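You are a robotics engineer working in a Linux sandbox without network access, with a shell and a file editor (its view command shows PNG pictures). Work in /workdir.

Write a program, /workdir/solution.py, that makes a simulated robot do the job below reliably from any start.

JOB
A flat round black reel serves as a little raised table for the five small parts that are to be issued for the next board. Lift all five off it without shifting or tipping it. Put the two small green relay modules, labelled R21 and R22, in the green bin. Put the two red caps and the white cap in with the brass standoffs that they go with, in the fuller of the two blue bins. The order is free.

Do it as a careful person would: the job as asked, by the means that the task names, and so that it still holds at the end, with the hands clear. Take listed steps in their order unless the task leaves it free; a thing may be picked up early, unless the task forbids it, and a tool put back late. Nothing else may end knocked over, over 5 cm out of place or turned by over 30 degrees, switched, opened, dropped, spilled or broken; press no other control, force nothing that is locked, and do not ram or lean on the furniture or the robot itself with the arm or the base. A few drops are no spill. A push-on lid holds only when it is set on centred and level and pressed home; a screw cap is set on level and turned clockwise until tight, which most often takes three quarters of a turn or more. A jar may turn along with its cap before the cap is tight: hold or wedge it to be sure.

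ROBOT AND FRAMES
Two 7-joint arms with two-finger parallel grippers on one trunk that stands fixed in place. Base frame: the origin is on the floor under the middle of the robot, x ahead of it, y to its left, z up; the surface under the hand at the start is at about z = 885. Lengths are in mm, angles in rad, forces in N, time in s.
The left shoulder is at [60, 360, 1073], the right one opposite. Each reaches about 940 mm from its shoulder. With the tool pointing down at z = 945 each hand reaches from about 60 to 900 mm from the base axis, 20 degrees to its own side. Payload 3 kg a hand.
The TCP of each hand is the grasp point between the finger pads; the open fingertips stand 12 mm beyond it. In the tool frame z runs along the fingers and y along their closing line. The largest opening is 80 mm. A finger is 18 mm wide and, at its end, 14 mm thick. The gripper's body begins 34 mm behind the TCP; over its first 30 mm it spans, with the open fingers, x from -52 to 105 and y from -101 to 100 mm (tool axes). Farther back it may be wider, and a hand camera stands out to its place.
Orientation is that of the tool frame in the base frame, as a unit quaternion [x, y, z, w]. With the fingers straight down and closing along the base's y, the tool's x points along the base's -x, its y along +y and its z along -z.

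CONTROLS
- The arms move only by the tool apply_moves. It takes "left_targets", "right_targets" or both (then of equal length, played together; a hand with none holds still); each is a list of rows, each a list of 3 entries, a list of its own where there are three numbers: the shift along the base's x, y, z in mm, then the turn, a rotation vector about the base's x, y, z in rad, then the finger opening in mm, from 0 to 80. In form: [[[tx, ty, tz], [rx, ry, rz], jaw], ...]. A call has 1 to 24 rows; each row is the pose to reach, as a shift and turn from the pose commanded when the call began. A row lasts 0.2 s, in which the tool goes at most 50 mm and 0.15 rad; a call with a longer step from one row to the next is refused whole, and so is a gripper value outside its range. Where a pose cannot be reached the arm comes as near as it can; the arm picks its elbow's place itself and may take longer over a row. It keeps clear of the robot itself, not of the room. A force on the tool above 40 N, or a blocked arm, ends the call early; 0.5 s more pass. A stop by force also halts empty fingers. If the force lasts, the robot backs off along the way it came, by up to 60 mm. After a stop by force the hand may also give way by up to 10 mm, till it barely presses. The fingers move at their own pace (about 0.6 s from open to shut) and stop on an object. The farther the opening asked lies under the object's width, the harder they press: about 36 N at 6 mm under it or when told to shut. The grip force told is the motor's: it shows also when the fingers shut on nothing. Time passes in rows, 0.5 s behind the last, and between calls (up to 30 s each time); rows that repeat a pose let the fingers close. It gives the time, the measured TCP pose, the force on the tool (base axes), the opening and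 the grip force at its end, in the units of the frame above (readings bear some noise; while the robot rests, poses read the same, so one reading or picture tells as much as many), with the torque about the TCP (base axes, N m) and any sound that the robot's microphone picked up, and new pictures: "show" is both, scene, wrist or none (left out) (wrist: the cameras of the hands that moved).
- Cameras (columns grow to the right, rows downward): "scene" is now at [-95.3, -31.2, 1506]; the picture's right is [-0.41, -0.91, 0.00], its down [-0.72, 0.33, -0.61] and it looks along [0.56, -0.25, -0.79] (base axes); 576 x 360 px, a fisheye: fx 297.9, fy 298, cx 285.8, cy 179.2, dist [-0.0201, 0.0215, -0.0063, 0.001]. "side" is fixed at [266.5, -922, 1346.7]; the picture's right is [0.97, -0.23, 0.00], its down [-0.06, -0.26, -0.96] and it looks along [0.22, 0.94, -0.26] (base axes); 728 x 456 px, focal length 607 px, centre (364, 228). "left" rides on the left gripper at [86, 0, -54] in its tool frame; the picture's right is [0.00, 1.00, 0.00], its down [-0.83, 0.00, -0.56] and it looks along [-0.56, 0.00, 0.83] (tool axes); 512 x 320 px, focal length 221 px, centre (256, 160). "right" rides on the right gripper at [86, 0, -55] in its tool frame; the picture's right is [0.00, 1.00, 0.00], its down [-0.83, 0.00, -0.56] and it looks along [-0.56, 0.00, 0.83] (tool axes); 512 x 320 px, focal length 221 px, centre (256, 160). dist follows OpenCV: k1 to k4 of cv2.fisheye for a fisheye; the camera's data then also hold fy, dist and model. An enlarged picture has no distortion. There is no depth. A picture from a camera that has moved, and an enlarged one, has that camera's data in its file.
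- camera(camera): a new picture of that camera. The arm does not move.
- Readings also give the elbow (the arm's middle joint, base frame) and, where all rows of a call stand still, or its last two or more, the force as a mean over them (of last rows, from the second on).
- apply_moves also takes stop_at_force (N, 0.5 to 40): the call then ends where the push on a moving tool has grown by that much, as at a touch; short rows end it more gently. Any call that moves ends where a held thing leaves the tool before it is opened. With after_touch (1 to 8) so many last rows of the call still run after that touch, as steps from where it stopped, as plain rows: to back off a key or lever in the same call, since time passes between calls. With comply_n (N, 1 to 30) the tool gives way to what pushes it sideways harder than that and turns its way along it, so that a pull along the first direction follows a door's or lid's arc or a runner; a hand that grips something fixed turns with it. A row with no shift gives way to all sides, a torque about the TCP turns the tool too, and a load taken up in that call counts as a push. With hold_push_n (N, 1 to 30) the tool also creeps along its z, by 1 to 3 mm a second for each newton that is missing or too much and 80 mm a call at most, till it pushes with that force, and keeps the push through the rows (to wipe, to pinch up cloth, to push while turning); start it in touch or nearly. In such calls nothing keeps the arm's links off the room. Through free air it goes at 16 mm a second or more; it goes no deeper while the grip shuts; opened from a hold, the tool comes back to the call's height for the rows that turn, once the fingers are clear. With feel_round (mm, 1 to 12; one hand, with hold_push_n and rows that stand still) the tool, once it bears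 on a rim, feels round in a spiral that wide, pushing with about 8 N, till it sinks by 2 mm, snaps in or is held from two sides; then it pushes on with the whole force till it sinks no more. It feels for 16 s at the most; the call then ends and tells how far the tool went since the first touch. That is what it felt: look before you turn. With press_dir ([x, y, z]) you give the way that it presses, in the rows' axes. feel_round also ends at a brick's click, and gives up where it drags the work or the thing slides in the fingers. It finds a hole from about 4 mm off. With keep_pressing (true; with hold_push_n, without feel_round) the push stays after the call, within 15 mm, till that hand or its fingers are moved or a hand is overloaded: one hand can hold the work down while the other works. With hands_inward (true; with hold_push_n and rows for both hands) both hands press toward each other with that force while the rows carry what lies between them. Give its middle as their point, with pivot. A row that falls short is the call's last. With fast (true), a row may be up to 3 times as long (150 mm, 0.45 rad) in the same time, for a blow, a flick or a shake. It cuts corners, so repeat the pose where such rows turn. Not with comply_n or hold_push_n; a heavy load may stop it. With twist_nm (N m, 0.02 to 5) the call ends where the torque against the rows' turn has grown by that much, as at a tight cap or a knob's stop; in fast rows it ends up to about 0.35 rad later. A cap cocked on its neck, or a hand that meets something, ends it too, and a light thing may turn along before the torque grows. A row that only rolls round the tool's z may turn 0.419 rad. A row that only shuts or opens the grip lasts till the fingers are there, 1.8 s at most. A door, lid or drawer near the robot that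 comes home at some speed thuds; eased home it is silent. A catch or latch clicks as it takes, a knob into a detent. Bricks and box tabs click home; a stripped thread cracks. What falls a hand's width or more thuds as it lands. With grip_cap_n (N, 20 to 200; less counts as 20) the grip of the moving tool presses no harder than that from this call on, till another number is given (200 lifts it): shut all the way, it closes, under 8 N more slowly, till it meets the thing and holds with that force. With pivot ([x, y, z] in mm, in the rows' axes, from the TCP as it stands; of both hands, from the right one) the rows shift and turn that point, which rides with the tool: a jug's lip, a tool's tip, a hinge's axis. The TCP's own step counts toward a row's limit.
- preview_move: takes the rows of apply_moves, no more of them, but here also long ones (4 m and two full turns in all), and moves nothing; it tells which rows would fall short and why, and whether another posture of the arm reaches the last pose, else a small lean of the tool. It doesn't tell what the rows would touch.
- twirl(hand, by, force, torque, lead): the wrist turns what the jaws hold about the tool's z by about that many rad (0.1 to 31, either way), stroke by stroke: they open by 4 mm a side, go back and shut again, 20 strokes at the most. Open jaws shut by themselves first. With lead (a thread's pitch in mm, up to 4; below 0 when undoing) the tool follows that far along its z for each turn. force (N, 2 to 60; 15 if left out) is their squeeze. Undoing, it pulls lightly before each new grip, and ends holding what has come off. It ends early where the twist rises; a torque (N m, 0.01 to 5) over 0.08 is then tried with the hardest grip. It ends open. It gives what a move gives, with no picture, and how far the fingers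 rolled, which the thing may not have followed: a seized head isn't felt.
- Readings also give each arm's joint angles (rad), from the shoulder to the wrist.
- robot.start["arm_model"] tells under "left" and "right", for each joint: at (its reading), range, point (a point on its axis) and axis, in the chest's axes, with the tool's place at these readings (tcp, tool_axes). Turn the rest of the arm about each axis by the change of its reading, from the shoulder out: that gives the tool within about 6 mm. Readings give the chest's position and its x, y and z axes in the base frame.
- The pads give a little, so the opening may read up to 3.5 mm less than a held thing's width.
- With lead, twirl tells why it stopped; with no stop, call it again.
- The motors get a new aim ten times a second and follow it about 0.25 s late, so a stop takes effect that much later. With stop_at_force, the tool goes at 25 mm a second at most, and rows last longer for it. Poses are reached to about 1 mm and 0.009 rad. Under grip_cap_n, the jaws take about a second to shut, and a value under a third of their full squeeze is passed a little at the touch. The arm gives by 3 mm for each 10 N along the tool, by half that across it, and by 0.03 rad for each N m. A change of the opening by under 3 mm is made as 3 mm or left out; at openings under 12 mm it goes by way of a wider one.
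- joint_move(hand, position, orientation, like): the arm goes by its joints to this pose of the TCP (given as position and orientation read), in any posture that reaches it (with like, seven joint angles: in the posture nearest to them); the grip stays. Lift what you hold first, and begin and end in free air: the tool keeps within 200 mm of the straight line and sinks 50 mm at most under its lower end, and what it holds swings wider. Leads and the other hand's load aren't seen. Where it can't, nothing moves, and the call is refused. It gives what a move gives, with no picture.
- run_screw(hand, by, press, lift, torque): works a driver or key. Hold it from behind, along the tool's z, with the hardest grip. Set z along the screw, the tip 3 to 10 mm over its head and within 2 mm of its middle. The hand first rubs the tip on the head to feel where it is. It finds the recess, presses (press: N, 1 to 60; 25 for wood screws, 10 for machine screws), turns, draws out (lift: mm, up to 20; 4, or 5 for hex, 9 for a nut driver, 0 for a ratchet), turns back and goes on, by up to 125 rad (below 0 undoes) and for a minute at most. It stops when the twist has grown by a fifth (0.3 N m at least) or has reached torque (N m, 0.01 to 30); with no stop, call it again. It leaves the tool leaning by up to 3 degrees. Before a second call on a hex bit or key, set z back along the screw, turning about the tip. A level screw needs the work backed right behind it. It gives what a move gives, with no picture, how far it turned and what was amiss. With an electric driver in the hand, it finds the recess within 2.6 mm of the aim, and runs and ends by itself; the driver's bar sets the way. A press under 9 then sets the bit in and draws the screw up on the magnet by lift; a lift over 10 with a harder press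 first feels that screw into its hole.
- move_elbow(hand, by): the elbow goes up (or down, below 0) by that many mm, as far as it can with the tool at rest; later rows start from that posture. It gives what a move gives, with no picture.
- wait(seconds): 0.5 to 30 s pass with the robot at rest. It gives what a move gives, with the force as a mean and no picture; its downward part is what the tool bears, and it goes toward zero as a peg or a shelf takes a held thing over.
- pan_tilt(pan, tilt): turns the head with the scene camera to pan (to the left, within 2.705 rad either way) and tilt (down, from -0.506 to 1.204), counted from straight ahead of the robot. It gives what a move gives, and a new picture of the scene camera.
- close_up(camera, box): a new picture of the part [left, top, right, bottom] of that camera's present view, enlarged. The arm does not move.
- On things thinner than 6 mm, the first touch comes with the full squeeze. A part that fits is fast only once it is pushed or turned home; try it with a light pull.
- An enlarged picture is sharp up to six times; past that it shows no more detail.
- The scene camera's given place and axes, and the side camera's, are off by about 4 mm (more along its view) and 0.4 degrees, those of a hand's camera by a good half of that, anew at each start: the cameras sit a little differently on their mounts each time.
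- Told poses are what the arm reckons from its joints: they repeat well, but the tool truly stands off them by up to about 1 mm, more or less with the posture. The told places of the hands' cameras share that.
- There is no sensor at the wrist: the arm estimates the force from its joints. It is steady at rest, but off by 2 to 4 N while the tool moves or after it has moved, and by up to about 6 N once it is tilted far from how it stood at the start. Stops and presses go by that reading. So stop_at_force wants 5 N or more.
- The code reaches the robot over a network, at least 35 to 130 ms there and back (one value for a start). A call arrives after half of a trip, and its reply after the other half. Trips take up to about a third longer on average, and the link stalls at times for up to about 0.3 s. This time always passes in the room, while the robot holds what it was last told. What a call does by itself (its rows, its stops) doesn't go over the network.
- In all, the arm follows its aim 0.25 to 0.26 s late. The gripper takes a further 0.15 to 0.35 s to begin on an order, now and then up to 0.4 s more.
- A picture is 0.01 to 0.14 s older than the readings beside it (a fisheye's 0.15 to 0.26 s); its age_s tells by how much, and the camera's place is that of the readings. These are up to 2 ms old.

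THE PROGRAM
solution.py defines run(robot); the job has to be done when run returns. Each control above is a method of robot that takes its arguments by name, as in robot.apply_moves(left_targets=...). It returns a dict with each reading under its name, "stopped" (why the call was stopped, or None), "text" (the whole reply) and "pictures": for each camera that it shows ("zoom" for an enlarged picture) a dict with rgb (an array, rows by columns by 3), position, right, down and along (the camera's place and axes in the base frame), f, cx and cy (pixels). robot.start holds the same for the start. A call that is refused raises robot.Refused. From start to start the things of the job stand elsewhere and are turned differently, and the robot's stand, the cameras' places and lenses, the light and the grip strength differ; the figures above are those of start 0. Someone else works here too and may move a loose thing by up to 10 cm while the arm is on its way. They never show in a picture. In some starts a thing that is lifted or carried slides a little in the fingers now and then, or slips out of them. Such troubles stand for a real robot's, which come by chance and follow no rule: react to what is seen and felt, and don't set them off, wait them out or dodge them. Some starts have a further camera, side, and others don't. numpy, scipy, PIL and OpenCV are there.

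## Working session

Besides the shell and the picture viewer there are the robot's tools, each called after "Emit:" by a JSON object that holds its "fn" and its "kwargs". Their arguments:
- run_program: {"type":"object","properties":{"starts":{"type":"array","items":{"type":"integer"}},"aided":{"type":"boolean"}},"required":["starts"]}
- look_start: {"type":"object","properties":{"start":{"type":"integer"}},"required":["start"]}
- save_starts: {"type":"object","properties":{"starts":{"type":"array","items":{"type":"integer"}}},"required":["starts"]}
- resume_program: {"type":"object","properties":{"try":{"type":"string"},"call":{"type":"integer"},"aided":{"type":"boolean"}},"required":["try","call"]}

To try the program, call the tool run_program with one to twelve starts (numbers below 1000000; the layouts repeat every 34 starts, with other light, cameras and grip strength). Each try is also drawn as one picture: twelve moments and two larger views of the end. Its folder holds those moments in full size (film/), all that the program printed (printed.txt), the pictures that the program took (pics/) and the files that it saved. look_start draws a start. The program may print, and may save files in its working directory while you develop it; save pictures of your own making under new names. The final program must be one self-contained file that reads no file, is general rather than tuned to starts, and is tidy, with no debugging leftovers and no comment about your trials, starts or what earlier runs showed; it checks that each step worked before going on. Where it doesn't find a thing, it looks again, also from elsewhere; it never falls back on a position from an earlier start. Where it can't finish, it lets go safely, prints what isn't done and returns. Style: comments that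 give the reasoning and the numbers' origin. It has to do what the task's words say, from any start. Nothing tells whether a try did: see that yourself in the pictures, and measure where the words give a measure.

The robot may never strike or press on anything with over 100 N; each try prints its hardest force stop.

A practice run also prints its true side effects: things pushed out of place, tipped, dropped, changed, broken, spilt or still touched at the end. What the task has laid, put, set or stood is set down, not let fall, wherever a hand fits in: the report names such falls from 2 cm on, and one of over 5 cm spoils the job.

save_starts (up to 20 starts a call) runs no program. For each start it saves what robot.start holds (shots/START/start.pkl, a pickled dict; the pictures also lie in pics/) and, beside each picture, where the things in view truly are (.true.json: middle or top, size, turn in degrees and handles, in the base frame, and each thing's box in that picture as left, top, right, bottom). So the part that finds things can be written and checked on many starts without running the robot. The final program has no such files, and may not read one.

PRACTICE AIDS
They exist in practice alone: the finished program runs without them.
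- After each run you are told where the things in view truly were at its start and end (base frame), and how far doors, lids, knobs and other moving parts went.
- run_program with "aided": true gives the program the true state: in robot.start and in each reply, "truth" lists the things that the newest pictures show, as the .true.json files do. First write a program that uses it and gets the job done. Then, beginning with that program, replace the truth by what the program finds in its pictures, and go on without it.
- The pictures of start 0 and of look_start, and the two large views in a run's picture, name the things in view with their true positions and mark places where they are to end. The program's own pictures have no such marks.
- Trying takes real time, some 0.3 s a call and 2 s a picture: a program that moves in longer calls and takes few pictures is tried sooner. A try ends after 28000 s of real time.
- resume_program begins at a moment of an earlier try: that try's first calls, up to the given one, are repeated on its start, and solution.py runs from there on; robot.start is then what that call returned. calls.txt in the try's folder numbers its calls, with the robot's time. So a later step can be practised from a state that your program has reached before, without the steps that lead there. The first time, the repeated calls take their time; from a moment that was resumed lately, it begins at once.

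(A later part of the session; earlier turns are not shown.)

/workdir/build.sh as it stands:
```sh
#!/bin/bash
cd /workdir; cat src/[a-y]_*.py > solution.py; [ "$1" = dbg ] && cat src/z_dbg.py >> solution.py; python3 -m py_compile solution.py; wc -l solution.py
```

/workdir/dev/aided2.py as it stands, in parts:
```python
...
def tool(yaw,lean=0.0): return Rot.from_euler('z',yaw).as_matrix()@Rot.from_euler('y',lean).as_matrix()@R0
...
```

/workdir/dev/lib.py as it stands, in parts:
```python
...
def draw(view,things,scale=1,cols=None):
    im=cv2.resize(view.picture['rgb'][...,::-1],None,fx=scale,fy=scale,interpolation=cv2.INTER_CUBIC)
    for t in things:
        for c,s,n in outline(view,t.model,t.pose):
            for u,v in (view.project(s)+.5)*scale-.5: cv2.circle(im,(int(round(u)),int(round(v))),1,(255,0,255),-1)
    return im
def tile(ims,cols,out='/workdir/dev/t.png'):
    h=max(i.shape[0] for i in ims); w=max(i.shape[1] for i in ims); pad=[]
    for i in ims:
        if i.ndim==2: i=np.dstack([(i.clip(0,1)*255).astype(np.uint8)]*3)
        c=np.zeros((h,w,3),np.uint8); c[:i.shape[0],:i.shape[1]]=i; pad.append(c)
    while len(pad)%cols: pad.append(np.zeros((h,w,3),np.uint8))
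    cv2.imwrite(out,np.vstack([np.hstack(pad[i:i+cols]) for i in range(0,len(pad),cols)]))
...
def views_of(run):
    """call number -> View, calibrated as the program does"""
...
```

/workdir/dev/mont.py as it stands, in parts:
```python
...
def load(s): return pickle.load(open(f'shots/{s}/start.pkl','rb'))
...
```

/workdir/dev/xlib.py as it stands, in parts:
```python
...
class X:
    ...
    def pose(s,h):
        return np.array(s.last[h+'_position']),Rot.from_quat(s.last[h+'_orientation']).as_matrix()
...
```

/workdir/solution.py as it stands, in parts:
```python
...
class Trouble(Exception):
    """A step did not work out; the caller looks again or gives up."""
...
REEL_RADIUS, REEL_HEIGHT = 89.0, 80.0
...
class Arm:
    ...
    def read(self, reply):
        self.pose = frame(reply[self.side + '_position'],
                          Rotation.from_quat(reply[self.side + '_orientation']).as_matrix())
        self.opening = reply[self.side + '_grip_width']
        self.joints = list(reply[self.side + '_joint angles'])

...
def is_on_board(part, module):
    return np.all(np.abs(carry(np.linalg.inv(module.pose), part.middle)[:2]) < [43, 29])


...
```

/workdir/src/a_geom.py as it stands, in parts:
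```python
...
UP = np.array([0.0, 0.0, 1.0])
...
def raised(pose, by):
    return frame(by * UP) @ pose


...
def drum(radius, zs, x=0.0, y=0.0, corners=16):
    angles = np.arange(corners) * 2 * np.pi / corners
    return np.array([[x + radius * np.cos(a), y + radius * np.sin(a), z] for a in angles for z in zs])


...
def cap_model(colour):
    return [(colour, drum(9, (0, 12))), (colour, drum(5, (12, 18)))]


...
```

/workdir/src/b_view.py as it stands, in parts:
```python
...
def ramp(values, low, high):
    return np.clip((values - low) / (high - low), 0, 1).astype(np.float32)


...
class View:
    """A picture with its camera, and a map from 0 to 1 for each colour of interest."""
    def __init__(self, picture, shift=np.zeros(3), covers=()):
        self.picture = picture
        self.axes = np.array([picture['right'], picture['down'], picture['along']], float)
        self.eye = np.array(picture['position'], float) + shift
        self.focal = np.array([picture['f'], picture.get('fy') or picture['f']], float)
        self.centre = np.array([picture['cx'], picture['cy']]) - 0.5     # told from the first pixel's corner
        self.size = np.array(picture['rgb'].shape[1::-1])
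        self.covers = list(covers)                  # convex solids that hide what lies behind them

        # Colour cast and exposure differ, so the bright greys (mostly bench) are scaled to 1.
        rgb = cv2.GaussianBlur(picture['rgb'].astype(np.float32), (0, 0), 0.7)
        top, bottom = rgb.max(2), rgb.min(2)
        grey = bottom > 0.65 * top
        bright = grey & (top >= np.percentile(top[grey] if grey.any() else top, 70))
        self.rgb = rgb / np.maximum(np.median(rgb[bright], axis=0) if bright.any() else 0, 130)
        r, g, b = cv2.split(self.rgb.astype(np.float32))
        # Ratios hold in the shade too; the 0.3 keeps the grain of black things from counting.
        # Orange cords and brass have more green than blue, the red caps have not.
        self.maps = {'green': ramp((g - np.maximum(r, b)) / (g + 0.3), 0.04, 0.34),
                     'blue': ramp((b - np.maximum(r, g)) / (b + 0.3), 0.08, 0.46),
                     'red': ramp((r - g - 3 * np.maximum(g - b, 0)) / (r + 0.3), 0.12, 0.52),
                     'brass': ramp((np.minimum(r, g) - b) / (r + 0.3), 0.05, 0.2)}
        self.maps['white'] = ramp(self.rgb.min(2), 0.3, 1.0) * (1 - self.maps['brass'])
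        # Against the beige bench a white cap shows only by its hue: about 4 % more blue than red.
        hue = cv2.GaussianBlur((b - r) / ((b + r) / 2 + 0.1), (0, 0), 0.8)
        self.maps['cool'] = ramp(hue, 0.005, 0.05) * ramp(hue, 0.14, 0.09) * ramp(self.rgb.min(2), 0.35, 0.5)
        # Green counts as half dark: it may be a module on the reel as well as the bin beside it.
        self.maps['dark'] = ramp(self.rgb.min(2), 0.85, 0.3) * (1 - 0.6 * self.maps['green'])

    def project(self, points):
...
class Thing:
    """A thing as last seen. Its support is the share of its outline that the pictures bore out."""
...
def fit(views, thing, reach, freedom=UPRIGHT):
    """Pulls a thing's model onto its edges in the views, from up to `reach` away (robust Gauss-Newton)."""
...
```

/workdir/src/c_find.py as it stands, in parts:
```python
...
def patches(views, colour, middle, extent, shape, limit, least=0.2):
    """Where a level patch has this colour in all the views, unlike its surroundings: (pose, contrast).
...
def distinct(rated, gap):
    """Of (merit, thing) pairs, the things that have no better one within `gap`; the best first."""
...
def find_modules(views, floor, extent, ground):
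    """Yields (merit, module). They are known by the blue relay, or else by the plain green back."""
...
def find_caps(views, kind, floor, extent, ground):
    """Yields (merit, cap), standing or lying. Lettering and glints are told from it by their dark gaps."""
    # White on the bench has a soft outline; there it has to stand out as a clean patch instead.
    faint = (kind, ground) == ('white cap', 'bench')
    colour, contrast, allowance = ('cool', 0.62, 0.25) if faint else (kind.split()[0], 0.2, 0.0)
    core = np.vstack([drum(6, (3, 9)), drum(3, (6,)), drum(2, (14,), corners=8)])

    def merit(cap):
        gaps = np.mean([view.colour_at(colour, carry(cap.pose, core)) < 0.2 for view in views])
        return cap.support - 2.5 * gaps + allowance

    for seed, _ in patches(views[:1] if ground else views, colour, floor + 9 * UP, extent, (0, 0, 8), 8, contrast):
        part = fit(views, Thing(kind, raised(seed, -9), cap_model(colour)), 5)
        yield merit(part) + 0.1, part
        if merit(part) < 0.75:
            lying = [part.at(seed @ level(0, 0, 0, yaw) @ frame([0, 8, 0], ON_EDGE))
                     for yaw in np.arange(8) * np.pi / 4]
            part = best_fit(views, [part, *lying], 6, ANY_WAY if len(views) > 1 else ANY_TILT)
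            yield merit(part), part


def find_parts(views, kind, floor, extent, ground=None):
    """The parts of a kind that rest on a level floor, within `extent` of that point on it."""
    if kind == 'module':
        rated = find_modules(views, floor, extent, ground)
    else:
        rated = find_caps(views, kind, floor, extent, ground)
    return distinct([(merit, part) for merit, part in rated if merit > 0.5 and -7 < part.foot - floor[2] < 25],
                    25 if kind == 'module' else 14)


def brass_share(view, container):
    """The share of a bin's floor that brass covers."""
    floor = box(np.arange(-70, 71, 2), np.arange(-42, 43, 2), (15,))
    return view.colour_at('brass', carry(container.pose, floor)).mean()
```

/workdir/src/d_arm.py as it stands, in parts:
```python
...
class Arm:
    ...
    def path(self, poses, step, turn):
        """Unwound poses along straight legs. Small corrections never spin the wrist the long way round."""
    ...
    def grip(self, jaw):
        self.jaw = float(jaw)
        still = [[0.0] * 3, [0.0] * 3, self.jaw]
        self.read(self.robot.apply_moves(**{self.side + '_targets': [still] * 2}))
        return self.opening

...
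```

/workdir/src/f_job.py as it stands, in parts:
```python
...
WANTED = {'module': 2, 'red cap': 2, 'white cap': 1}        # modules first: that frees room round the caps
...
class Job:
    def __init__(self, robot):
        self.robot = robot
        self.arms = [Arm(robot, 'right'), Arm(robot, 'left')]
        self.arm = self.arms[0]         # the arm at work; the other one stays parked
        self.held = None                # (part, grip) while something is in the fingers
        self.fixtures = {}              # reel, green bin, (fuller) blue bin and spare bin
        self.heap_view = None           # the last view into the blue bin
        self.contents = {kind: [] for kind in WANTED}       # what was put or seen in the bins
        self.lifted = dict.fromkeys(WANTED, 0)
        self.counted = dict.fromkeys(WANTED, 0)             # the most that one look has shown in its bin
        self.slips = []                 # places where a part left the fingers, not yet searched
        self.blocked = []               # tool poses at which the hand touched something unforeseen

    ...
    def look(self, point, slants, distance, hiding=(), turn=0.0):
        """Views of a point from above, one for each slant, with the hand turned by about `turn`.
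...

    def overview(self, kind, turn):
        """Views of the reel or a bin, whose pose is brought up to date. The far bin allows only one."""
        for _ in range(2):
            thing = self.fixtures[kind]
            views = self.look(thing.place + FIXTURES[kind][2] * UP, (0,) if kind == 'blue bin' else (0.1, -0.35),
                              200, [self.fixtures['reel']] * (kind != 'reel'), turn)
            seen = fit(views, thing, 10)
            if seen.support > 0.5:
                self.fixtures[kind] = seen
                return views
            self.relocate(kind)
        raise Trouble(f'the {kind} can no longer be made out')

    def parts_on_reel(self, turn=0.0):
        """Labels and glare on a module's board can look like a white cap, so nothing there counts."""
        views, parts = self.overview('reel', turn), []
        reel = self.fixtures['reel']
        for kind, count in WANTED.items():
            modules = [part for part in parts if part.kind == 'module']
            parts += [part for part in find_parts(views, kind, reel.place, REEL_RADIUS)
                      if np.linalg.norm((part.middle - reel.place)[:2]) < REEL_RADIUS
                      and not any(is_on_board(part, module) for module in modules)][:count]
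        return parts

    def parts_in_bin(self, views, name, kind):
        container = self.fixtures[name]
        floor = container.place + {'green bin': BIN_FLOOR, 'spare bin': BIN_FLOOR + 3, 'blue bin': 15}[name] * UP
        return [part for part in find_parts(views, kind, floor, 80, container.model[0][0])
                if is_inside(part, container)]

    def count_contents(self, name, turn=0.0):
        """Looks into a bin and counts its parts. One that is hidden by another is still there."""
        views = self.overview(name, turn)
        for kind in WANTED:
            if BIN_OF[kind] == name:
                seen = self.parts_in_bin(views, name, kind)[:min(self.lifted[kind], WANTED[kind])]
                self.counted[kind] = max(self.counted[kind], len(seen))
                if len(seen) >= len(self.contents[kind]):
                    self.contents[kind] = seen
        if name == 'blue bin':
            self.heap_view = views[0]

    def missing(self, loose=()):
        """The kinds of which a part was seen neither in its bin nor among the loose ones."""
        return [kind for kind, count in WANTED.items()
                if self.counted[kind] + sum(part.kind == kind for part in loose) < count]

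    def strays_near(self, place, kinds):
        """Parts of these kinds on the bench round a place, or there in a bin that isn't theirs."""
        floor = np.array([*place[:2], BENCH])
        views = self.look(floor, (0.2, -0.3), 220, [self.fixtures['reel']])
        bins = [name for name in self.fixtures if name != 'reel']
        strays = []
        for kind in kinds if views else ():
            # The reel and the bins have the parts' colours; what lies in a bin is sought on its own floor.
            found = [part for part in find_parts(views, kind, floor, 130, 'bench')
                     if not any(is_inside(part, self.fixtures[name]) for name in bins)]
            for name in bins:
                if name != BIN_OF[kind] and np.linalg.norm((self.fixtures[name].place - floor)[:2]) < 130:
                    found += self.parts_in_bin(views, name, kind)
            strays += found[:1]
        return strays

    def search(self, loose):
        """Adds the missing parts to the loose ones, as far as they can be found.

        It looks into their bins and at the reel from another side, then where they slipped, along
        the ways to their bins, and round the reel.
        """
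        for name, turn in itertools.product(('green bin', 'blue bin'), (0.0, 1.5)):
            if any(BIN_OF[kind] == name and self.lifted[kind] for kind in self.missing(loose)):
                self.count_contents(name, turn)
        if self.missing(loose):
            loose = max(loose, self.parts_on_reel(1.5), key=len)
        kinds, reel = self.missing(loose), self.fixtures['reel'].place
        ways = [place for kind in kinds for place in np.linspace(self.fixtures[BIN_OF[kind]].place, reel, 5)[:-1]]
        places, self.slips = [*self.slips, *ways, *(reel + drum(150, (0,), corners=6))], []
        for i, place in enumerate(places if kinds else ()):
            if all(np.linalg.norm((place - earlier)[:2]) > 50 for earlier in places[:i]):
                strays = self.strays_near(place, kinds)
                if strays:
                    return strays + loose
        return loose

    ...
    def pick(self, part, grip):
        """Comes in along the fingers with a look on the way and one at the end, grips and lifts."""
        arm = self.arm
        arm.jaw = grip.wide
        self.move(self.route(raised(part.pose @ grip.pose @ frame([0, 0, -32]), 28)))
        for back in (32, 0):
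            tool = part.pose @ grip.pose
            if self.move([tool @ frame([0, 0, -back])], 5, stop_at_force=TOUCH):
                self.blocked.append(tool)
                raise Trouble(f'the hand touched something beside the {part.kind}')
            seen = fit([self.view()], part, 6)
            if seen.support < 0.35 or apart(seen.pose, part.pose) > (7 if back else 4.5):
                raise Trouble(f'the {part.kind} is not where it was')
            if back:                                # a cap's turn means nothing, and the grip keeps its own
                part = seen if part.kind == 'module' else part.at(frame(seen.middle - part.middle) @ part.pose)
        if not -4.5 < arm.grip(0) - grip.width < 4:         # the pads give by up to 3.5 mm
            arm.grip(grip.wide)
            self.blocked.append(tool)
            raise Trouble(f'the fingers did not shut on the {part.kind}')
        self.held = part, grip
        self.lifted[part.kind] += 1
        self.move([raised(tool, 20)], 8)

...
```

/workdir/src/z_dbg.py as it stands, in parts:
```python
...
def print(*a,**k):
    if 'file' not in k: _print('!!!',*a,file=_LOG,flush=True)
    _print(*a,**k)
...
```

```bash
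cd /workdir && python3 - <<'E'
p='src/c_find.py'; s=open(p).read()
a=s.index("def find_parts("); b=s.index("def brass_share")
s=s[:a]+'''def find_parts(views, kind, floor, extent, ground=None, least=0.5):
    """The parts of a kind that rest on a level floor, within `extent` of that point on it."""
    if kind == 'module':
        rated = find_modules(views, floor, extent, ground)
    else:
        rated = find_caps(views, kind, floor, extent, ground)
    resting = [(merit, part) for merit, part in rated if merit > least and -7 < part.foot - floor[2] < 25]
    return distinct(resting, 25 if kind == 'module' else 14)


'''+s[b:]
open(p,'w').write(s)
p='src/f_job.py'; s=open(p).read()
a=s.index("    def parts_on_reel("); b=s.index("    def parts_in_bin")
s=s[:a]+'''    def is_ruled_out(self, part):
        """What the fingers have missed three times was only a look-alike."""
        return sum(np.linalg.norm(tool[:3, 3] - part.middle) < 22 for tool in self.blocked) >= 3

    def parts_on_reel(self):
        """From above, the reel's white label can pass for the white cap, or hide it.

        So only a clear cap counts there. For a part that is missing, slanted views from four sides
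        show what stands up from the reel. Labels and glare on a module's board never count.
        """
        def find(views, kind, least):
            modules = [part for part in parts if part.kind == 'module']
            return [part for part in find_parts(views, kind, middle, REEL_RADIUS, least=least)
                    if np.linalg.norm((part.middle - middle)[:2]) < REEL_RADIUS and not self.is_ruled_out(part)
                    and not any(is_on_board(part, module) for module in modules)]

        above, slanted, parts = self.overview('reel'), [], []
        middle = self.fixtures['reel'].place
        for kind, count in WANTED.items():
            found = find(above, kind, 0.7 if kind == 'white cap' else 0.5)
            if len(found) + self.counted[kind] < count:
                slanted = slanted or [view for turn in (0.0, 1.5)
                                      for view in self.look(middle, (-0.75, 0.5), 200, turn=turn)]
                found = max(found, slanted and find(slanted, kind, 0.5), key=len)
            parts += found[:count]
        return parts

'''+s[b:]
s=s.replace("def overview(self, kind, turn):","def overview(self, kind, turn=0.0):")
s=s.replace('''        """Looks into a bin and counts its parts. One that is hidden by another is still there."""
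''','''        """Looks into a bin and counts its parts. One that is hidden by another is still there.

        A module that was set down on its back is green on green; it was felt until it lay there.
        """
''').replace('''                seen = self.parts_in_bin(views, name, kind)[:min(self.lifted[kind], WANTED[kind])]
''','''                felt = [part for part in self.contents[kind] if kind == 'module' and part.pose[2, 2] < -0.5]
                seen = (felt + self.parts_in_bin(views, name, kind))[:min(self.lifted[kind], WANTED[kind])]
''')
s=s.replace('''            strays += found[:1]
''','''            strays += [part for part in found if not self.is_ruled_out(part)][:1]
''')
s=s.replace('''        It looks into their bins and at the reel from another side, then where they slipped, along
        the ways to their bins, and round the reel.
''','''        It looks into their bins, then where they slipped, along the ways to their bins, and round the reel.
''').replace('''        if self.missing(loose):
            loose = max(loose, self.parts_on_reel(1.5), key=len)
''','')
s=s.replace('''                raise Trouble(f'the {part.kind} is not where it was')''','''                self.blocked.append(tool)
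                raise Trouble(f'the {part.kind} is not where it was')''')
s=s.replace("# tool poses at which the hand touched something unforeseen","# tool poses at which a grip or a set-down went wrong")
open(p,'w').write(s)
E
cat > dev/preset.py <<'E'

_init=Job.__init__
def _preset(self,robot):
    _init(self,robot); self.lifted['module']=self.counted['module']=2
    self.lifted['red cap']=self.counted['red cap']=2
Job.__init__=_preset
_por=Job.parts_on_reel
Job.parts_on_reel=lambda self: sorted(_por(self),key=lambda p:p.kind!='white cap') if not self.counted['white cap'] else []
E
./build.sh dbg; cat dev/preset.py >> solution.py; for s in 11 14 7 3; do echo $s $(grep -n "close_up" runs/018_start$s/calls.txt | cut -d: -f2 | awk '{print $1}' | tr '\n' ' '); done; head -5 runs/018_start7/calls.txt | cut -c1-200
```

```text
1230 solution.py
11 82 85 95 98 108 111 121 124 134 137 148 151
14 87 90 100 103 114 117 129 132 144 147 158 161
7 81 84 94 97 108 111 123 126 138 141 153 156
3 85 88 99 102 113 116 126 129 139 142 153 156
1 0.8 s preview_move
2 4.4 s apply_moves
3 4.5 s camera
4 5.0 s preview_move
5 8.8 s apply_moves
```

Emit:
{"fn": "resume_program", "kwargs": {"try": "018_start11", "call": 96, "aided": true}}

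```text
start 11: the program ran to its end; ended at 417 s after 160 calls; force stops 0; side effects: none; picture: runs/019_start11/film.png
truly, at the start (base frame, mm): relay module middle [355.0, -53.0, 977.0], turned -90.0 degrees; green pass bin top [302.0, 62.0, 888.0], turned 178.0 degrees; relay module middle [355.0, -147.0, 977.0], turned -90.0 degrees; red dust cap middle [275.0, -40.0, 974.0], turned -90.0 degrees; main standoff bin top [811.0, -114.0, 916.0], turned -90.0 degrees; white dust cap middle [250.0, -100.0, 974.0], turned -90.0 degrees; red dust cap middle [275.0, -160.0, 974.0], turned -90.0 degrees; component reel middle [320.0, -100.0, 958.0], turned -90.0 degrees; front left spare board standoff middle [584.0, -503.0, 917.0], turned to 0.0 degrees (shut 0.0, open 1440.0); green pass bin middle [301.0, 62.0, 907.0], turned 178.0 degrees; second row left spare board standoff middle [634.0, -498.0, 914.0], turned to 1440.0 degrees (shut 0.0, open 1440.0); left edge near spare board standoff middle [676.0, -442.0, 914.0], turned to 1440.0 degrees (shut 0.0, open 1440.0); amber standoff driver middle [523.0, -270.0, 913.0], turned -180.0 degrees; third row left spare board standoff middle [684.0, -500.0, 914.0], turned to 1440.0 degrees (shut 0.0, open 1440.0); left edge far spare board standoff middle [717.0, -442.0, 914.0], turned to 1440.0 degrees (shut 0.0, open 1440.0); second row middle spare board standoff middle [611.0, -586.0, 914.0], turned to 1440.0 degrees (shut 0.0, open 1440.0)
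truly, at the end (base frame, mm): relay module middle [283.0, 64.0, 900.0], turned -92.0 degrees; green pass bin top [302.0, 62.0, 888.0], turned 178.0 degrees; relay module middle [337.0, 65.0, 900.0], turned -92.0 degrees; red dust cap middle [831.0, -84.0, 935.0], turned -79.0 degrees; main standoff bin top [811.0, -114.0, 916.0], turned -90.0 degrees; white dust cap middle [326.0, -139.0, 974.0], turned -90.0 degrees; red dust cap middle [842.0, -47.0, 925.0], turned 103.0 degrees; component reel middle [320.0, -100.0, 958.0], turned -90.0 degrees; route card middle [470.0, 650.0, 886.0], turned -90.0 degrees; orange driver cord middle [507.0, -739.0, 892.0]; front right spare board standoff middle [581.0, -657.0, 917.0], turned to 0.0 degrees (shut 0.0, open 1440.0); rubber stamp middle [600.0, 690.0, 924.0], turned -90.0 degrees; antistatic brush middle [490.0, 430.0, 902.0], turned -80.0 degrees; ink pad middle [590.0, 560.0, 893.0], turned -90.0 degrees; front left spare board standoff middle [584.0, -503.0, 917.0], turned to 0.0 degrees (shut 0.0, open 1440.0)
truly, parts that move: front left spare board standoff turns from 0 (shut) to 1440 (open) degrees: 0 at the start, 0 to 0 on the way, 0 at the end; second row left spare board standoff turns from 0 (shut) to 1440 (open) degrees: 1440 at the start, 1440 to 1440 on the way, 1440 at the end; left edge near spare board standoff turns from 0 (shut) to 1440 (open) degrees: 1440 at the start, 1440 to 1440 on the way, 1440 at the end; third row left spare board standoff turns from 0 (shut) to 1440 (open) degrees: 1440 at the start, 1440 to 1440 on the way, 1440 at the end; left edge far spare board standoff turns from 0 (shut) to 1440 (open) degrees: 1440 at the start, 1440 to 1440 on the way, 1440 at the end;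 second row middle spare board standoff turns from 0 (shut) to 1440 (open) degrees: 1440 at the start, 1440 to 1440 on the way, 1440 at the end; front right spare board standoff turns from 0 (shut) to 1440 (open) degrees: 0 at the start, 0 to 0 on the way, 0 at the end; hexagon socket turns from 0 (shut) to 360 (open) degrees: 0 at the start, 0 to 0 on the way, 0 at the end
Not done: 0 of 1 white cap(s) seen in the blue bin.
```

Emit:
{"fn": "resume_program", "kwargs": {"try": "018_start7", "call": 95, "aided": true}}

```text
start 7: the program ran to its end; ended at 455 s after 165 calls; force stops 0; side effects: none; picture: runs/020_start7/film.png
truly, at the start (base frame, mm): relay module middle [355.0, -3.0, 977.0], turned -90.0 degrees; green pass bin top [287.0, 384.0, 888.0], turned 91.0 degrees; relay module middle [355.0, -97.0, 977.0], turned -90.0 degrees; red dust cap middle [275.0, 10.0, 974.0], turned -90.0 degrees; main standoff bin top [811.0, -64.0, 916.0], turned -90.0 degrees; white dust cap middle [250.0, -50.0, 974.0], turned -90.0 degrees; red dust cap middle [275.0, -110.0, 974.0], turned -90.0 degrees; component reel middle [320.0, -50.0, 958.0], turned -90.0 degrees; bowl controller plug middle [836.0, 440.0, 1100.0], turned -90.0 degrees; freshly soldered board middle [540.0, 250.0, 890.0], turned -90.0 degrees; bowl controller cord middle [810.0, 465.0, 1027.0]; feed rate dial middle [691.0, 442.0, 928.0], turned to -45.0 degrees (shut -45.0, open 45.0); bowl feeder switch middle [695.0, 500.0, 927.0], turned to -12.0 degrees (shut -12.0, open 12.0); driver spindle middle [505.0, -106.0, 916.0], slid to -0.0 (shut 0.0, open 8.0); amber standoff driver middle [523.0, -220.0, 913.0], turned 180.0 degrees; hexagon socket middle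 [505.0, -81.0, 916.0], turned to 0.0 degrees (shut 0.0, open 360.0)
truly, at the end (base frame, mm): relay module middle [288.0, 344.0, 900.0], turned 0.0 degrees; green pass bin top [287.0, 384.0, 888.0], turned 91.0 degrees; relay module middle [285.0, 407.0, 901.0], turned -88.0 degrees; red dust cap middle [783.0, -24.0, 931.0], turned -102.0 degrees; main standoff bin top [811.0, -64.0, 916.0], turned -90.0 degrees; white dust cap middle [326.0, -91.0, 974.0], turned -90.0 degrees; red dust cap middle [843.0, -10.0, 925.0], turned -58.0 degrees; component reel middle [320.0, -50.0, 958.0], turned -90.0 degrees; route card middle [470.0, 700.0, 886.0], turned -90.0 degrees; orange driver cord middle [507.0, -689.0, 892.0]; front right spare board standoff middle [581.0, -608.0, 917.0], turned to 0.0 degrees (shut 0.0, open 1440.0); antistatic brush middle [490.0, 480.0, 902.0], turned -80.0 degrees; ink pad middle [590.0, 610.0, 893.0], turned -90.0 degrees; rubber stamp middle [600.0, 740.0, 924.0], turned -90.0 degrees; green pass bin middle [287.0, 385.0, 907.0], turned 91.0 degrees; second row middle spare board standoff middle [611.0, -536.0, 914.0], turned to 1440.0 degrees (shut 0.0, open 1440.0)
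truly, parts that move: feed rate dial turns from -45 (shut) to 45 (open) degrees: -45 at the start, -45 to -45 on the way, -45 at the end; bowl feeder switch turns from -12 (shut) to 12 (open) degrees: -12 at the start, -12 to -12 on the way, -12 at the end; driver spindle slides from 0 (shut) to 8 (open) mm: -0 at the start, -0 to -0 on the way, -0 at the end; hexagon socket turns from 0 (shut) to 360 (open) degrees: 0 at the start, 0 to 0 on the way, 0 at the end; front right spare board standoff turns from 0 (shut) to 1440 (open) degrees: 0 at the start, 0 to 0 on the way, 0 at the end; second row middle spare board standoff turns from 0 (shut) to 1440 (open) degrees: 1440 at the start, 1440 to 1440 on the way, 1440 at the end; conveyor main switch turns from -45 (shut) to 45 (open) degrees: 45 at the start, 45 to 45 on the way, 45 at the end
Not done: 0 of 1 white cap(s) seen in the blue bin.
```

Emit:
{"fn": "resume_program", "kwargs": {"try": "018_start3", "call": 114, "aided": true}}

```text
start 3: the program ran to its end; ended at 465 s after 136 calls; force stops 0; side effects: none; picture: runs/021_start3/film.png
truly, at the start (base frame, mm): relay module middle [355.0, -3.0, 977.0], turned -90.0 degrees; green pass bin top [247.0, 164.0, 888.0], turned -28.0 degrees; relay module middle [355.0, -97.0, 977.0], turned -90.0 degrees; red dust cap middle [275.0, 10.0, 974.0], turned -90.0 degrees; main standoff bin top [811.0, -64.0, 916.0], turned -90.0 degrees; white dust cap middle [250.0, -50.0, 974.0], turned -90.0 degrees; red dust cap middle [275.0, -110.0, 974.0], turned -90.0 degrees; component reel middle [320.0, -50.0, 958.0], turned -90.0 degrees; freshly soldered board middle [540.0, 250.0, 890.0], turned -90.0 degrees; amber standoff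 driver middle [523.0, -220.0, 913.0], turned -180.0 degrees; bowl controller plug middle [836.0, 440.0, 1100.0], turned -90.0 degrees; front left spare board standoff middle [584.0, -453.0, 917.0], turned to 0.0 degrees (shut 0.0, open 1440.0); left edge near spare board standoff middle [676.0, -392.0, 914.0], turned to 1440.0 degrees (shut 0.0, open 1440.0); second row left spare board standoff middle [634.0, -448.0, 914.0], turned to 1440.0 degrees (shut 0.0, open 1440.0); feed rate dial middle [691.0, 442.0, 928.0], turned to -45.0 degrees (shut -45.0, open 45.0); left edge far spare board standoff middle [717.0, -392.0, 914.0], turned to 1440.0 degrees (shut 0.0, open 1440.0)
truly, at the end (base frame, mm): relay module middle [211.0, 182.0, 900.0], turned -118.0 degrees; green pass bin top [247.0, 164.0, 888.0], turned -28.0 degrees; relay module middle [277.0, 150.0, 900.0], turned 62.0 degrees; red dust cap middle [811.0, -23.0, 935.0], turned -87.0 degrees; main standoff bin top [811.0, -64.0, 916.0], turned -90.0 degrees; white dust cap middle [848.0, -34.0, 927.0], turned -89.0 degrees; red dust cap middle [275.0, -110.0, 974.0], turned -90.0 degrees; component reel middle [320.0, -50.0, 958.0], turned -90.0 degrees; route card middle [470.0, 700.0, 886.0], turned -90.0 degrees; orange driver cord middle [507.0, -689.0, 892.0]; antistatic brush middle [490.0, 480.0, 902.0], turned -80.0 degrees; front right spare board standoff middle [581.0, -607.0, 917.0], turned to 0.0 degrees (shut 0.0, open 1440.0); ink pad middle [590.0, 610.0, 893.0], turned -90.0 degrees; rubber stamp middle [600.0, 740.0, 924.0], turned -90.0 degrees; conveyor main switch middle [691.0, 620.0, 975.0], turned to 45.0 degrees (shut -45.0, open 45.0); second row right spare board standoff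 middle [634.0, -606.0, 914.0], turned to 1440.0 degrees (shut 0.0, open 1440.0)
truly, parts that move: front left spare board standoff turns from 0 (shut) to 1440 (open) degrees: 0 at the start, 0 to 0 on the way, 0 at the end; left edge near spare board standoff turns from 0 (shut) to 1440 (open) degrees: 1440 at the start, 1440 to 1440 on the way, 1440 at the end; second row left spare board standoff turns from 0 (shut) to 1440 (open) degrees: 1440 at the start, 1440 to 1440 on the way, 1440 at the end; feed rate dial turns from -45 (shut) to 45 (open) degrees: -45 at the start, -45 to -45 on the way, -45 at the end; left edge far spare board standoff turns from 0 (shut) to 1440 (open) degrees: 1440 at the start, 1440 to 1440 on the way, 1440 at the end; third row left spare board standoff turns from 0 (shut) to 1440 (open) degrees: 1440 at the start, 1440 to 1440 on the way, 1440 at the end; driver spindle slides from 0 (shut) to 8 (open) mm: -0 at the start, -0 to -0 on the way, -0 at the end; front right spare board standoff turns from 0 (shut) to 1440 (open) degrees: 0 at the start, 0 to 0 on the way, 0 at the end
Trying again: the white cap is not where it was.
Done: all five parts were seen in their bins.
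```

```bash
cd /workdir && cat > dev/h6.py <<'E'
exec(open('/workdir/dev/lib.py').read())
import os,re
cache='/workdir/dev/slantviews.pkl'
D=pickle.load(open(cache,'rb')) if os.path.exists(cache) else {}
for run in sys.argv[1:]:
    if run in D: continue
    V=views_of(run); cams=[]; out=[]; since=0
    for line in open(f'/workdir/runs/{run}/log.txt'):
        m=re.match(r'#(\d+) camera',line)
        if m: cams.append(int(m[1])); since+=1
        m=re.search(r'fit .*<reel (\[.*?\])',line)
        if m: reel=np.array(eval(m[1])); since=0
        if 'find_parts [white' in line and since==4:
            out.append(([(V[n].picture,V[n].eye-np.array(V[n].picture['position']),V[n].covers) for n in cams[-4:]],reel,V[cams[-1]].truth,cams[-1])); since=9
    D[run]=out
pickle.dump(D,open(cache,'wb'))
ims=[]
for run,out in D.items():
  for va,reel,truth,n in out:
    views=[View(*a) for a in va]
    true=[np.array(t['centre']) for t in truth if t['name']=='white dust cap' and t['centre'][2]>960]
    R=sorted([(m,p) for m,p in find_caps(views,'white cap',reel,89,None) if np.linalg.norm((p.middle-reel)[:2])<89 and -7<p.foot-reel[2]<25],key=by_merit)
    print(run,n,[('%.2f'%m,'s%.2f'%p.support,(p.middle-true[0]).round().tolist() if true else '') for m,p in R[:4]])
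    if true:
      for v in views:
        u,w=v.project(true[0][None])[0].astype(int)
        ims.append(draw(v,[p for m,p in R[:1]],3)[max(w-35,0)*3:(w+35)*3,(u-35)*3:(u+35)*3])
tile(ims,8)
E
python3 dev/h6.py 019_start11 020_start7 021_start3; grep -B7 -A12 "not where" runs/021_start3/log.txt | grep -v "camera$" | cut -c1-170
```

```text
019_start11 38 [('0.36', 's0.36', [4.0, -3.0, 1.0]), ('0.33', 's0.24', [1.0, -3.0, 0.0]), ('0.32', 's0.22', [-25.0, -3.0, 0.0]), ('0.32', 's0.22', [9.0, -3.0, 0.0])]
019_start11 76 [('0.38', 's0.38', [-11.0, -0.0, -3.0]), ('0.37', 's0.32', [21.0, 0.0, 0.0]), ('0.35', 's0.35', [3.0, -2.0, 2.0]), ('0.34', 's0.28', [-13.0, -0.0, 0.0])]
019_start11 112 [('0.36', 's0.26', [-1.0, -1.0, 0.0]), ('0.34', 's0.34', [3.0, -2.0, 1.0]), ('0.34', 's0.26', [-14.0, -0.0, 0.0]), ('0.34', 's0.28', [21.0, 0.0, 0.0])]
020_start7 45 [('0.38', 's0.28', [1.0, -4.0, -1.0]), ('0.36', 's0.36', [-24.0, -1.0, -6.0]), ('0.31', 's0.25', [19.0, 2.0, -1.0]), ('0.31', 's0.31', [-12.0, -2.0, -8.0])]
020_start7 83 [('0.38', 's0.28', [18.0, 1.0, -1.0]), ('0.36', 's0.36', [-25.0, -0.0, -6.0]), ('0.33', 's0.23', [-24.0, 1.0, -1.0]), ('0.33', 's0.23', [-12.0, 1.0, -1.0])]
020_start7 118 [('0.45', 's0.45', [21.0, 0.0, -8.0]), ('0.35', 's0.25', [1.0, -4.0, -1.0]), ('0.34', 's0.34', [-25.0, -5.0, -7.0]), ('0.31', 's0.21', [-13.0, -4.0, -1.0])]
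021_start3 47 [('0.50', 's0.40', [1.0, 0.0, -1.0]), ('0.49', 's0.49', [1.0, 0.0, 1.0]), ('0.26', 's0.25', [-22.0, -3.0, -1.0]), ('0.26', 's0.27', [-34.0, -4.0, -1.0])]
021_start3 88 []
021_start3 110 [('0.32', 's0.32', ''), ('0.30', 's0.26', ''), ('0.28', 's0.28', '')]
#50 299s r [338, -82, 1039] w=30.3 
#51 301s r [338, -82, 1011] w=30.3 
    fit [] -> <white cap [336.3, -84.9, 972.9] y-9 t0 s0.41> 
#53 303s r [336, -85, 980] w=30.3 
    fit [] -> <white cap [336.0, -85.1, 972.9] y7 t0 s0.31> 
!!! Trying again: the white cap is not where it was.
#55 304s r [336, -85, 1024] w=30.3 
#57 309s r [339, -524, 1204] w=79.6 
#58 312s r [340, -648, 1250] w=79.6 
#59 316s r [340, -648, 1250] w=79.6 JOINT [-1.894, -0.747, 0.726, 2.068, 0.469, 1.665, -1.264] 
#61 321s r [280, -241, 1131] w=79.6 
#62 324s r [252, -48, 1073] w=79.6 
#64 326s r [308, -48, 1092] w=79.6 
    fit [] -> <reel [319.8, -48.9, 963.8] y-180 t0 s0.92> 
    find_parts [module] -> [] 
    find_parts [red cap] -> [<red cap [275.4, -109.4, 972.8] y-1 t0 s1.00> <red cap [274.9, 11.1, 972.8] y2 t0 s0.96>] 
```

View /workdir/dev/t.png

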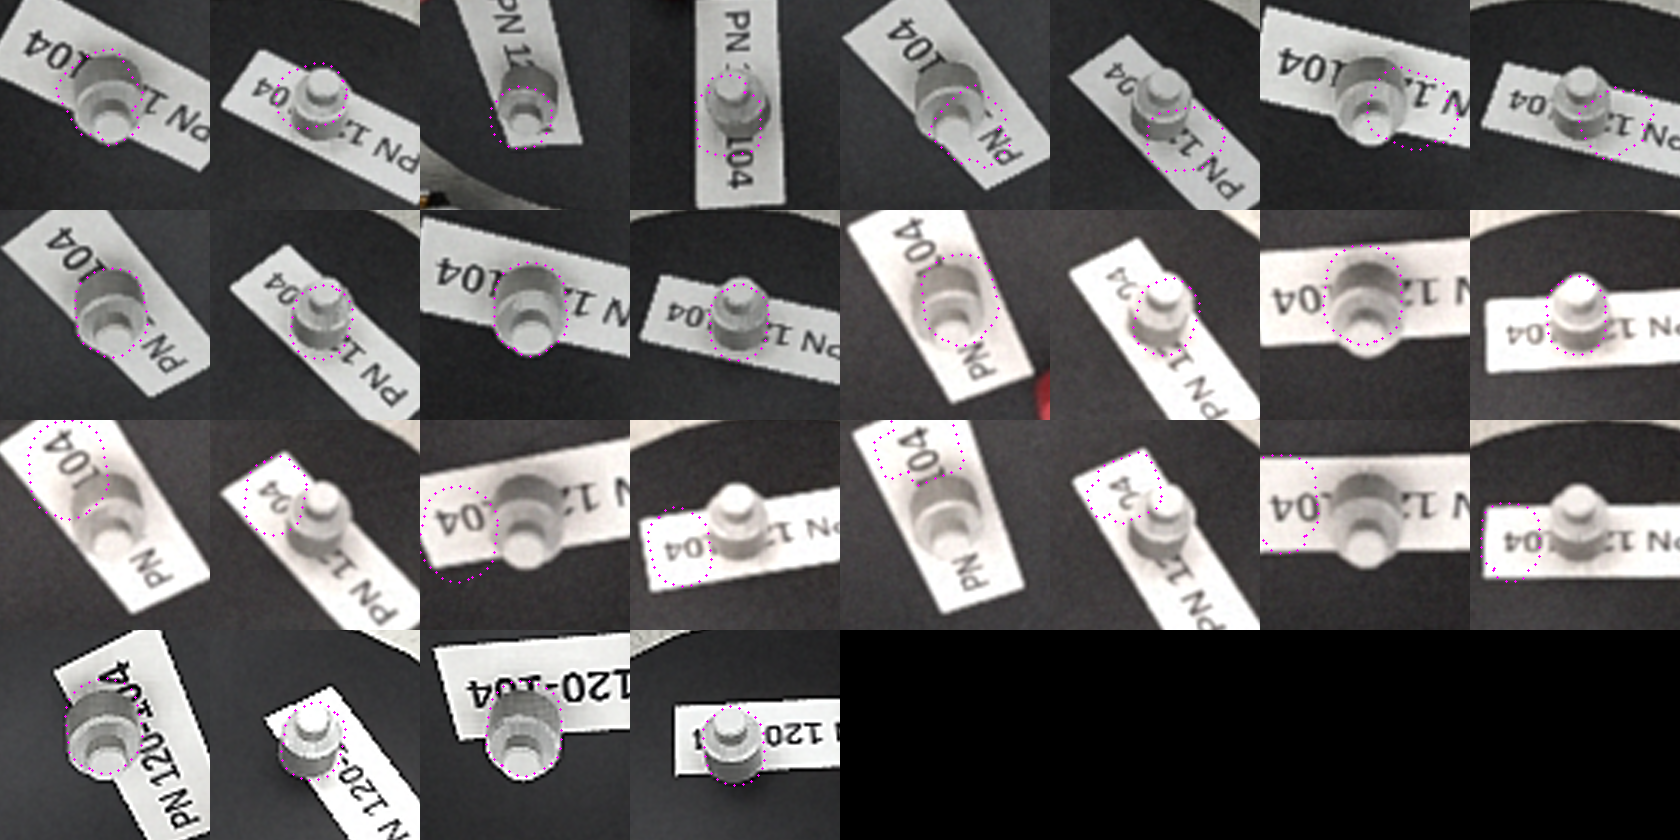

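```bash
cd /workdir && cat > dev/h7.py <<'E'
exec(open('/workdir/dev/lib.py').read())
D=pickle.load(open('/workdir/dev/slantviews.pkl','rb'))
def pale(v,hi=(0.95,0.8),lo=(0.3,0.42)):
    light=cv2.morphologyEx(v.rgb.min(2).astype(np.float32),cv2.MORPH_CLOSE,np.ones((5,5)))
    shade=light/np.maximum(cv2.dilate(light,np.ones((41,41))),0.7)
    return cv2.morphologyEx(ramp(shade,*hi)*ramp(shade,*lo),cv2.MORPH_OPEN,np.ones((3,3)))
ims=[]
for run,out in D.items():
  for va,reel,truth,n in out:
    views=[View(*a) for a in va]
    for v in views: v.maps['pale']=pale(v)
    true=[np.array(t['centre']) for t in truth if t['name']=='white dust cap' and t['centre'][2]>960]
    R=[]
    for seed,c in patches(views,'pale',reel+3*UP,89,(0,0,7),5,0.05):
        p=fit(views,Thing('white cap',raised(seed,-3),[('pale',drum(9,(0,12))),(None,drum(5,(12,18)))]),5)
        R.append((p.support,c,p))
    R.sort(key=by_merit)
    print(run,n,[('s%.2f'%m,'c%.2f'%c,(p.middle-(true[0] if true else reel)).round().tolist()) for m,c,p in R[:3]])
    if true:
      for v in views:
        u,w=v.project(true[0][None])[0].astype(int)
        v.picture=dict(v.picture,rgb=np.dstack([(v.maps['pale']*255).astype(np.uint8)]*3))
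        ims.append(draw(v,[p for m,c,p in R[:1]],3)[max(w-35,0)*3:(w+35)*3,(u-35)*3:(u+35)*3])
tile(ims,8)
E
python3 dev/h7.py
```

```text
019_start11 38 [('s0.35', 'c0.76', [-0.0, -0.0, 0.0]), ('s0.25', 'c0.34', [-53.0, 40.0, 0.0]), ('s0.18', 'c0.59', [67.0, 117.0, 0.0])]
019_start11 76 [('s0.53', 'c0.80', [0.0, -2.0, 0.0]), ('s0.52', 'c0.36', [0.0, -2.0, 0.0]), ('s0.35', 'c0.19', [-88.0, 86.0, 0.0])]
019_start11 112 [('s0.49', 'c0.42', [0.0, -2.0, 0.0]), ('s0.45', 'c0.79', [0.0, -2.0, 0.0]), ('s0.22', 'c0.30', [-63.0, 39.0, 0.0])]
020_start7 45 [('s0.39', 'c0.74', [-1.0, -3.0, -1.0]), ('s0.26', 'c0.34', [-58.0, 120.0, -1.0]), ('s0.17', 'c0.18', [32.0, 42.0, -1.0])]
020_start7 83 [('s0.41', 'c0.69', [-0.0, -1.0, -1.0]), ('s0.22', 'c0.24', [-52.0, 123.0, -1.0]), ('s0.18', 'c0.14', [3.0, 49.0, -1.0])]
020_start7 118 [('s0.45', 'c0.14', [-0.0, -1.0, -1.0]), ('s0.45', 'c0.82', [-0.0, -1.0, -1.0]), ('s0.14', 'c0.15', [23.0, 45.0, -1.0])]
021_start3 47 [('s0.41', 'c0.62', [3.0, -1.0, -1.0]), ('s0.27', 'c0.18', [70.0, 77.0, -1.0]), ('s0.20', 'c0.15', [-100.0, 89.0, -1.0])]
021_start3 88 []
021_start3 110 [('s0.22', 'c0.21', [-32.0, 90.0, 9.0]), ('s0.22', 'c0.25', [88.0, 40.0, 9.0]), ('s0.15', 'c0.23', [7.0, 4.0, 9.0])]
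```

View /workdir/dev/t.png

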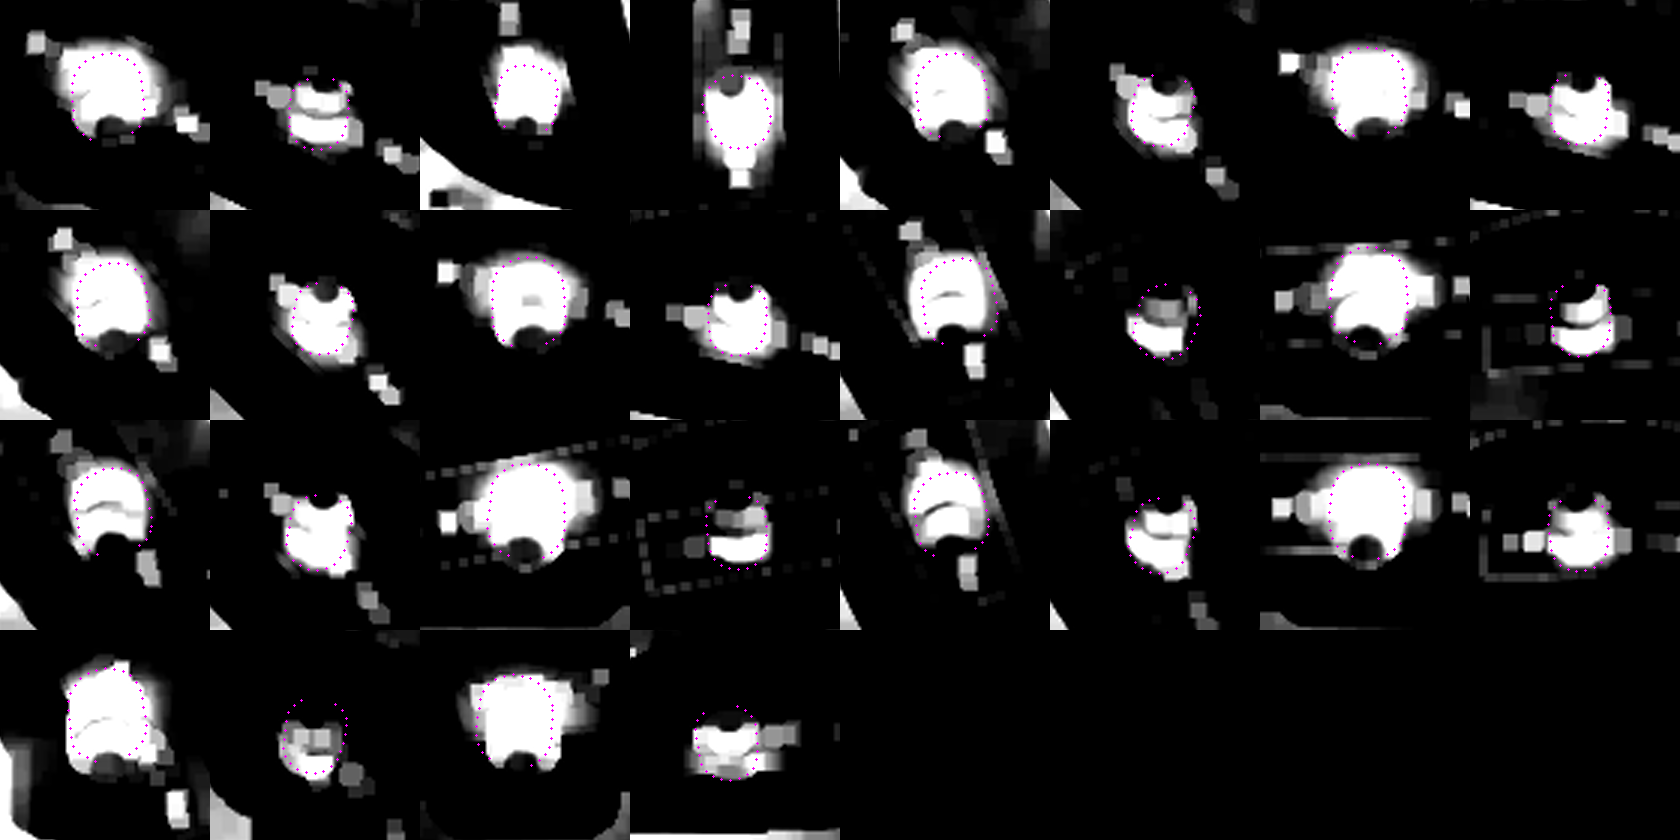

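```bash
cd /workdir && python3 - <<'E'
p='src/b_view.py'; s=open(p).read()
s=s.replace('''        # Green counts as half dark''','''        # On white paper it shows only by its shaded side: a grey that is broader than lettering.
        light = cv2.morphologyEx(self.rgb.min(2), cv2.MORPH_CLOSE, np.ones((5, 5)))
        shade = light / np.maximum(cv2.dilate(light, np.ones((41, 41))), 0.7)
        self.maps['shaded'] = ramp(shade, 0.95, 0.8) * ramp(shade, 0.3, 0.42)
        # Green counts as half dark''')
open(p,'w').write(s)
p='src/c_find.py'; s=open(p).read()
s=s.replace('''            yield merit(part), part

''','''            yield merit(part), part
    if kind == 'white cap' and len(views) > 2:      # seen from all round, it needs no outline to be placed
        for seed, contrast in patches(views, 'shaded', floor + 3 * UP, extent, (0, 0, 7), 4):
            yield contrast, Thing(kind, raised(seed, -3), cap_model(None))

''')
s=s.replace('''    colour, contrast, allowance = (''','''    colour, least, allowance = (''').replace("(0, 0, 8), 8, contrast):","(0, 0, 8), 8, least):")
open(p,'w').write(s)
p='src/f_job.py'; s=open(p).read()
s=s.replace('''        arm = self.arm
        arm.jaw = grip.wide
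''','''        arm, least = self.arm, 0.45 * part.support          # from close by, the fingers hide much of it
        arm.jaw = grip.wide
''').replace("if seen.support < 0.35 or apart","if seen.support < least or apart")
open(p,'w').write(s)
E
cat > dev/h8.py <<'E'
exec(open('/workdir/dev/lib.py').read())
D=pickle.load(open('/workdir/dev/slantviews.pkl','rb'))
for run,out in D.items():
  for va,reel,truth,n in out:
    views=[View(*a) for a in va]
    true=[np.array(t['centre']) for t in truth if t['name']=='white dust cap' and t['centre'][2]>960]
    R=sorted([(m,p) for m,p in find_caps(views,'white cap',reel,89,None) if np.linalg.norm((p.middle-reel)[:2])<89 and -7<p.foot-reel[2]<25],key=by_merit)
    print(run,n,[('%.2f'%m,'s%.2f'%p.support,(p.middle-(true[0] if true else reel)).round(1).tolist()) for m,p in R[:3]])
E
python3 dev/h8.py; grep -h "fit \[\] -> <\(module\|red\|white\)" runs/01[678]_*/log.txt | sed 's/.*<\([a-z]*\).* s\([0-9.]*\)>.*/\1 \2/' | sort | awk '{a[$1]=a[$1]" "$2} END{for(k in a) print k, substr(a[k],1,90)}'
```

```text
019_start11 38 [('0.74', 's0.00', [0.5, -1.7, 0.1]), ('0.36', 's0.36', [3.7, -2.6, 1.2]), ('0.34', 's0.00', [-50.5, 40.3, 0.1])]
019_start11 76 [('0.77', 's0.00', [-1.9, 0.1, 0.1]), ('0.38', 's0.38', [-11.5, -0.1, -3.1]), ('0.37', 's0.00', [-64.9, 34.6, 0.1])]
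019_start11 112 [('0.76', 's0.00', [-2.2, -1.2, 0.1]), ('0.40', 's0.00', [9.8, -1.2, 0.1]), ('0.36', 's0.26', [-0.6, -0.7, 0.1])]
020_start7 45 [('0.71', 's0.00', [-1.0, -0.1, -1.2]), ('0.38', 's0.28', [0.8, -3.5, -1.2]), ('0.36', 's0.36', [-24.2, -0.8, -6.0])]
020_start7 83 [('0.65', 's0.00', [-1.2, 1.4, -1.2]), ('0.38', 's0.28', [17.5, 1.1, -1.2]), ('0.36', 's0.36', [-24.7, -0.2, -5.9])]
020_start7 118 [('0.81', 's0.00', [-1.3, -2.2, -1.2]), ('0.45', 's0.45', [20.9, 0.1, -7.9]), ('0.35', 's0.25', [1.1, -3.6, -1.2])]
021_start3 47 [('0.63', 's0.00', [0.2, 1.2, -1.2]), ('0.50', 's0.40', [1.0, 0.5, -1.2]), ('0.49', 's0.49', [0.6, 0.1, 0.8])]
021_start3 88 []
021_start3 110 [('0.32', 's0.32', [-16.9, -37.0, 9.0]), ('0.30', 's0.26', [18.1, -36.5, 9.0]), ('0.28', 's0.28', [-4.3, -37.2, 9.0])]
red  0.66 0.68 0.68 0.69 0.81 0.85 0.91 0.92 0.96 0.98 1.00 1.00 1.00 1.00 1.00 1.00 1.00 1.00
white  0.34 0.38 0.42 0.49 0.50 0.57 0.67 0.71 0.74 0.91 0.93 0.95 0.97 1.00
module  0.08 0.65 0.65 0.68 0.68 0.69 0.70 0.71 0.71 0.72 0.73 0.73 0.73 0.73 0.74 0.74 0.75 0.75
```

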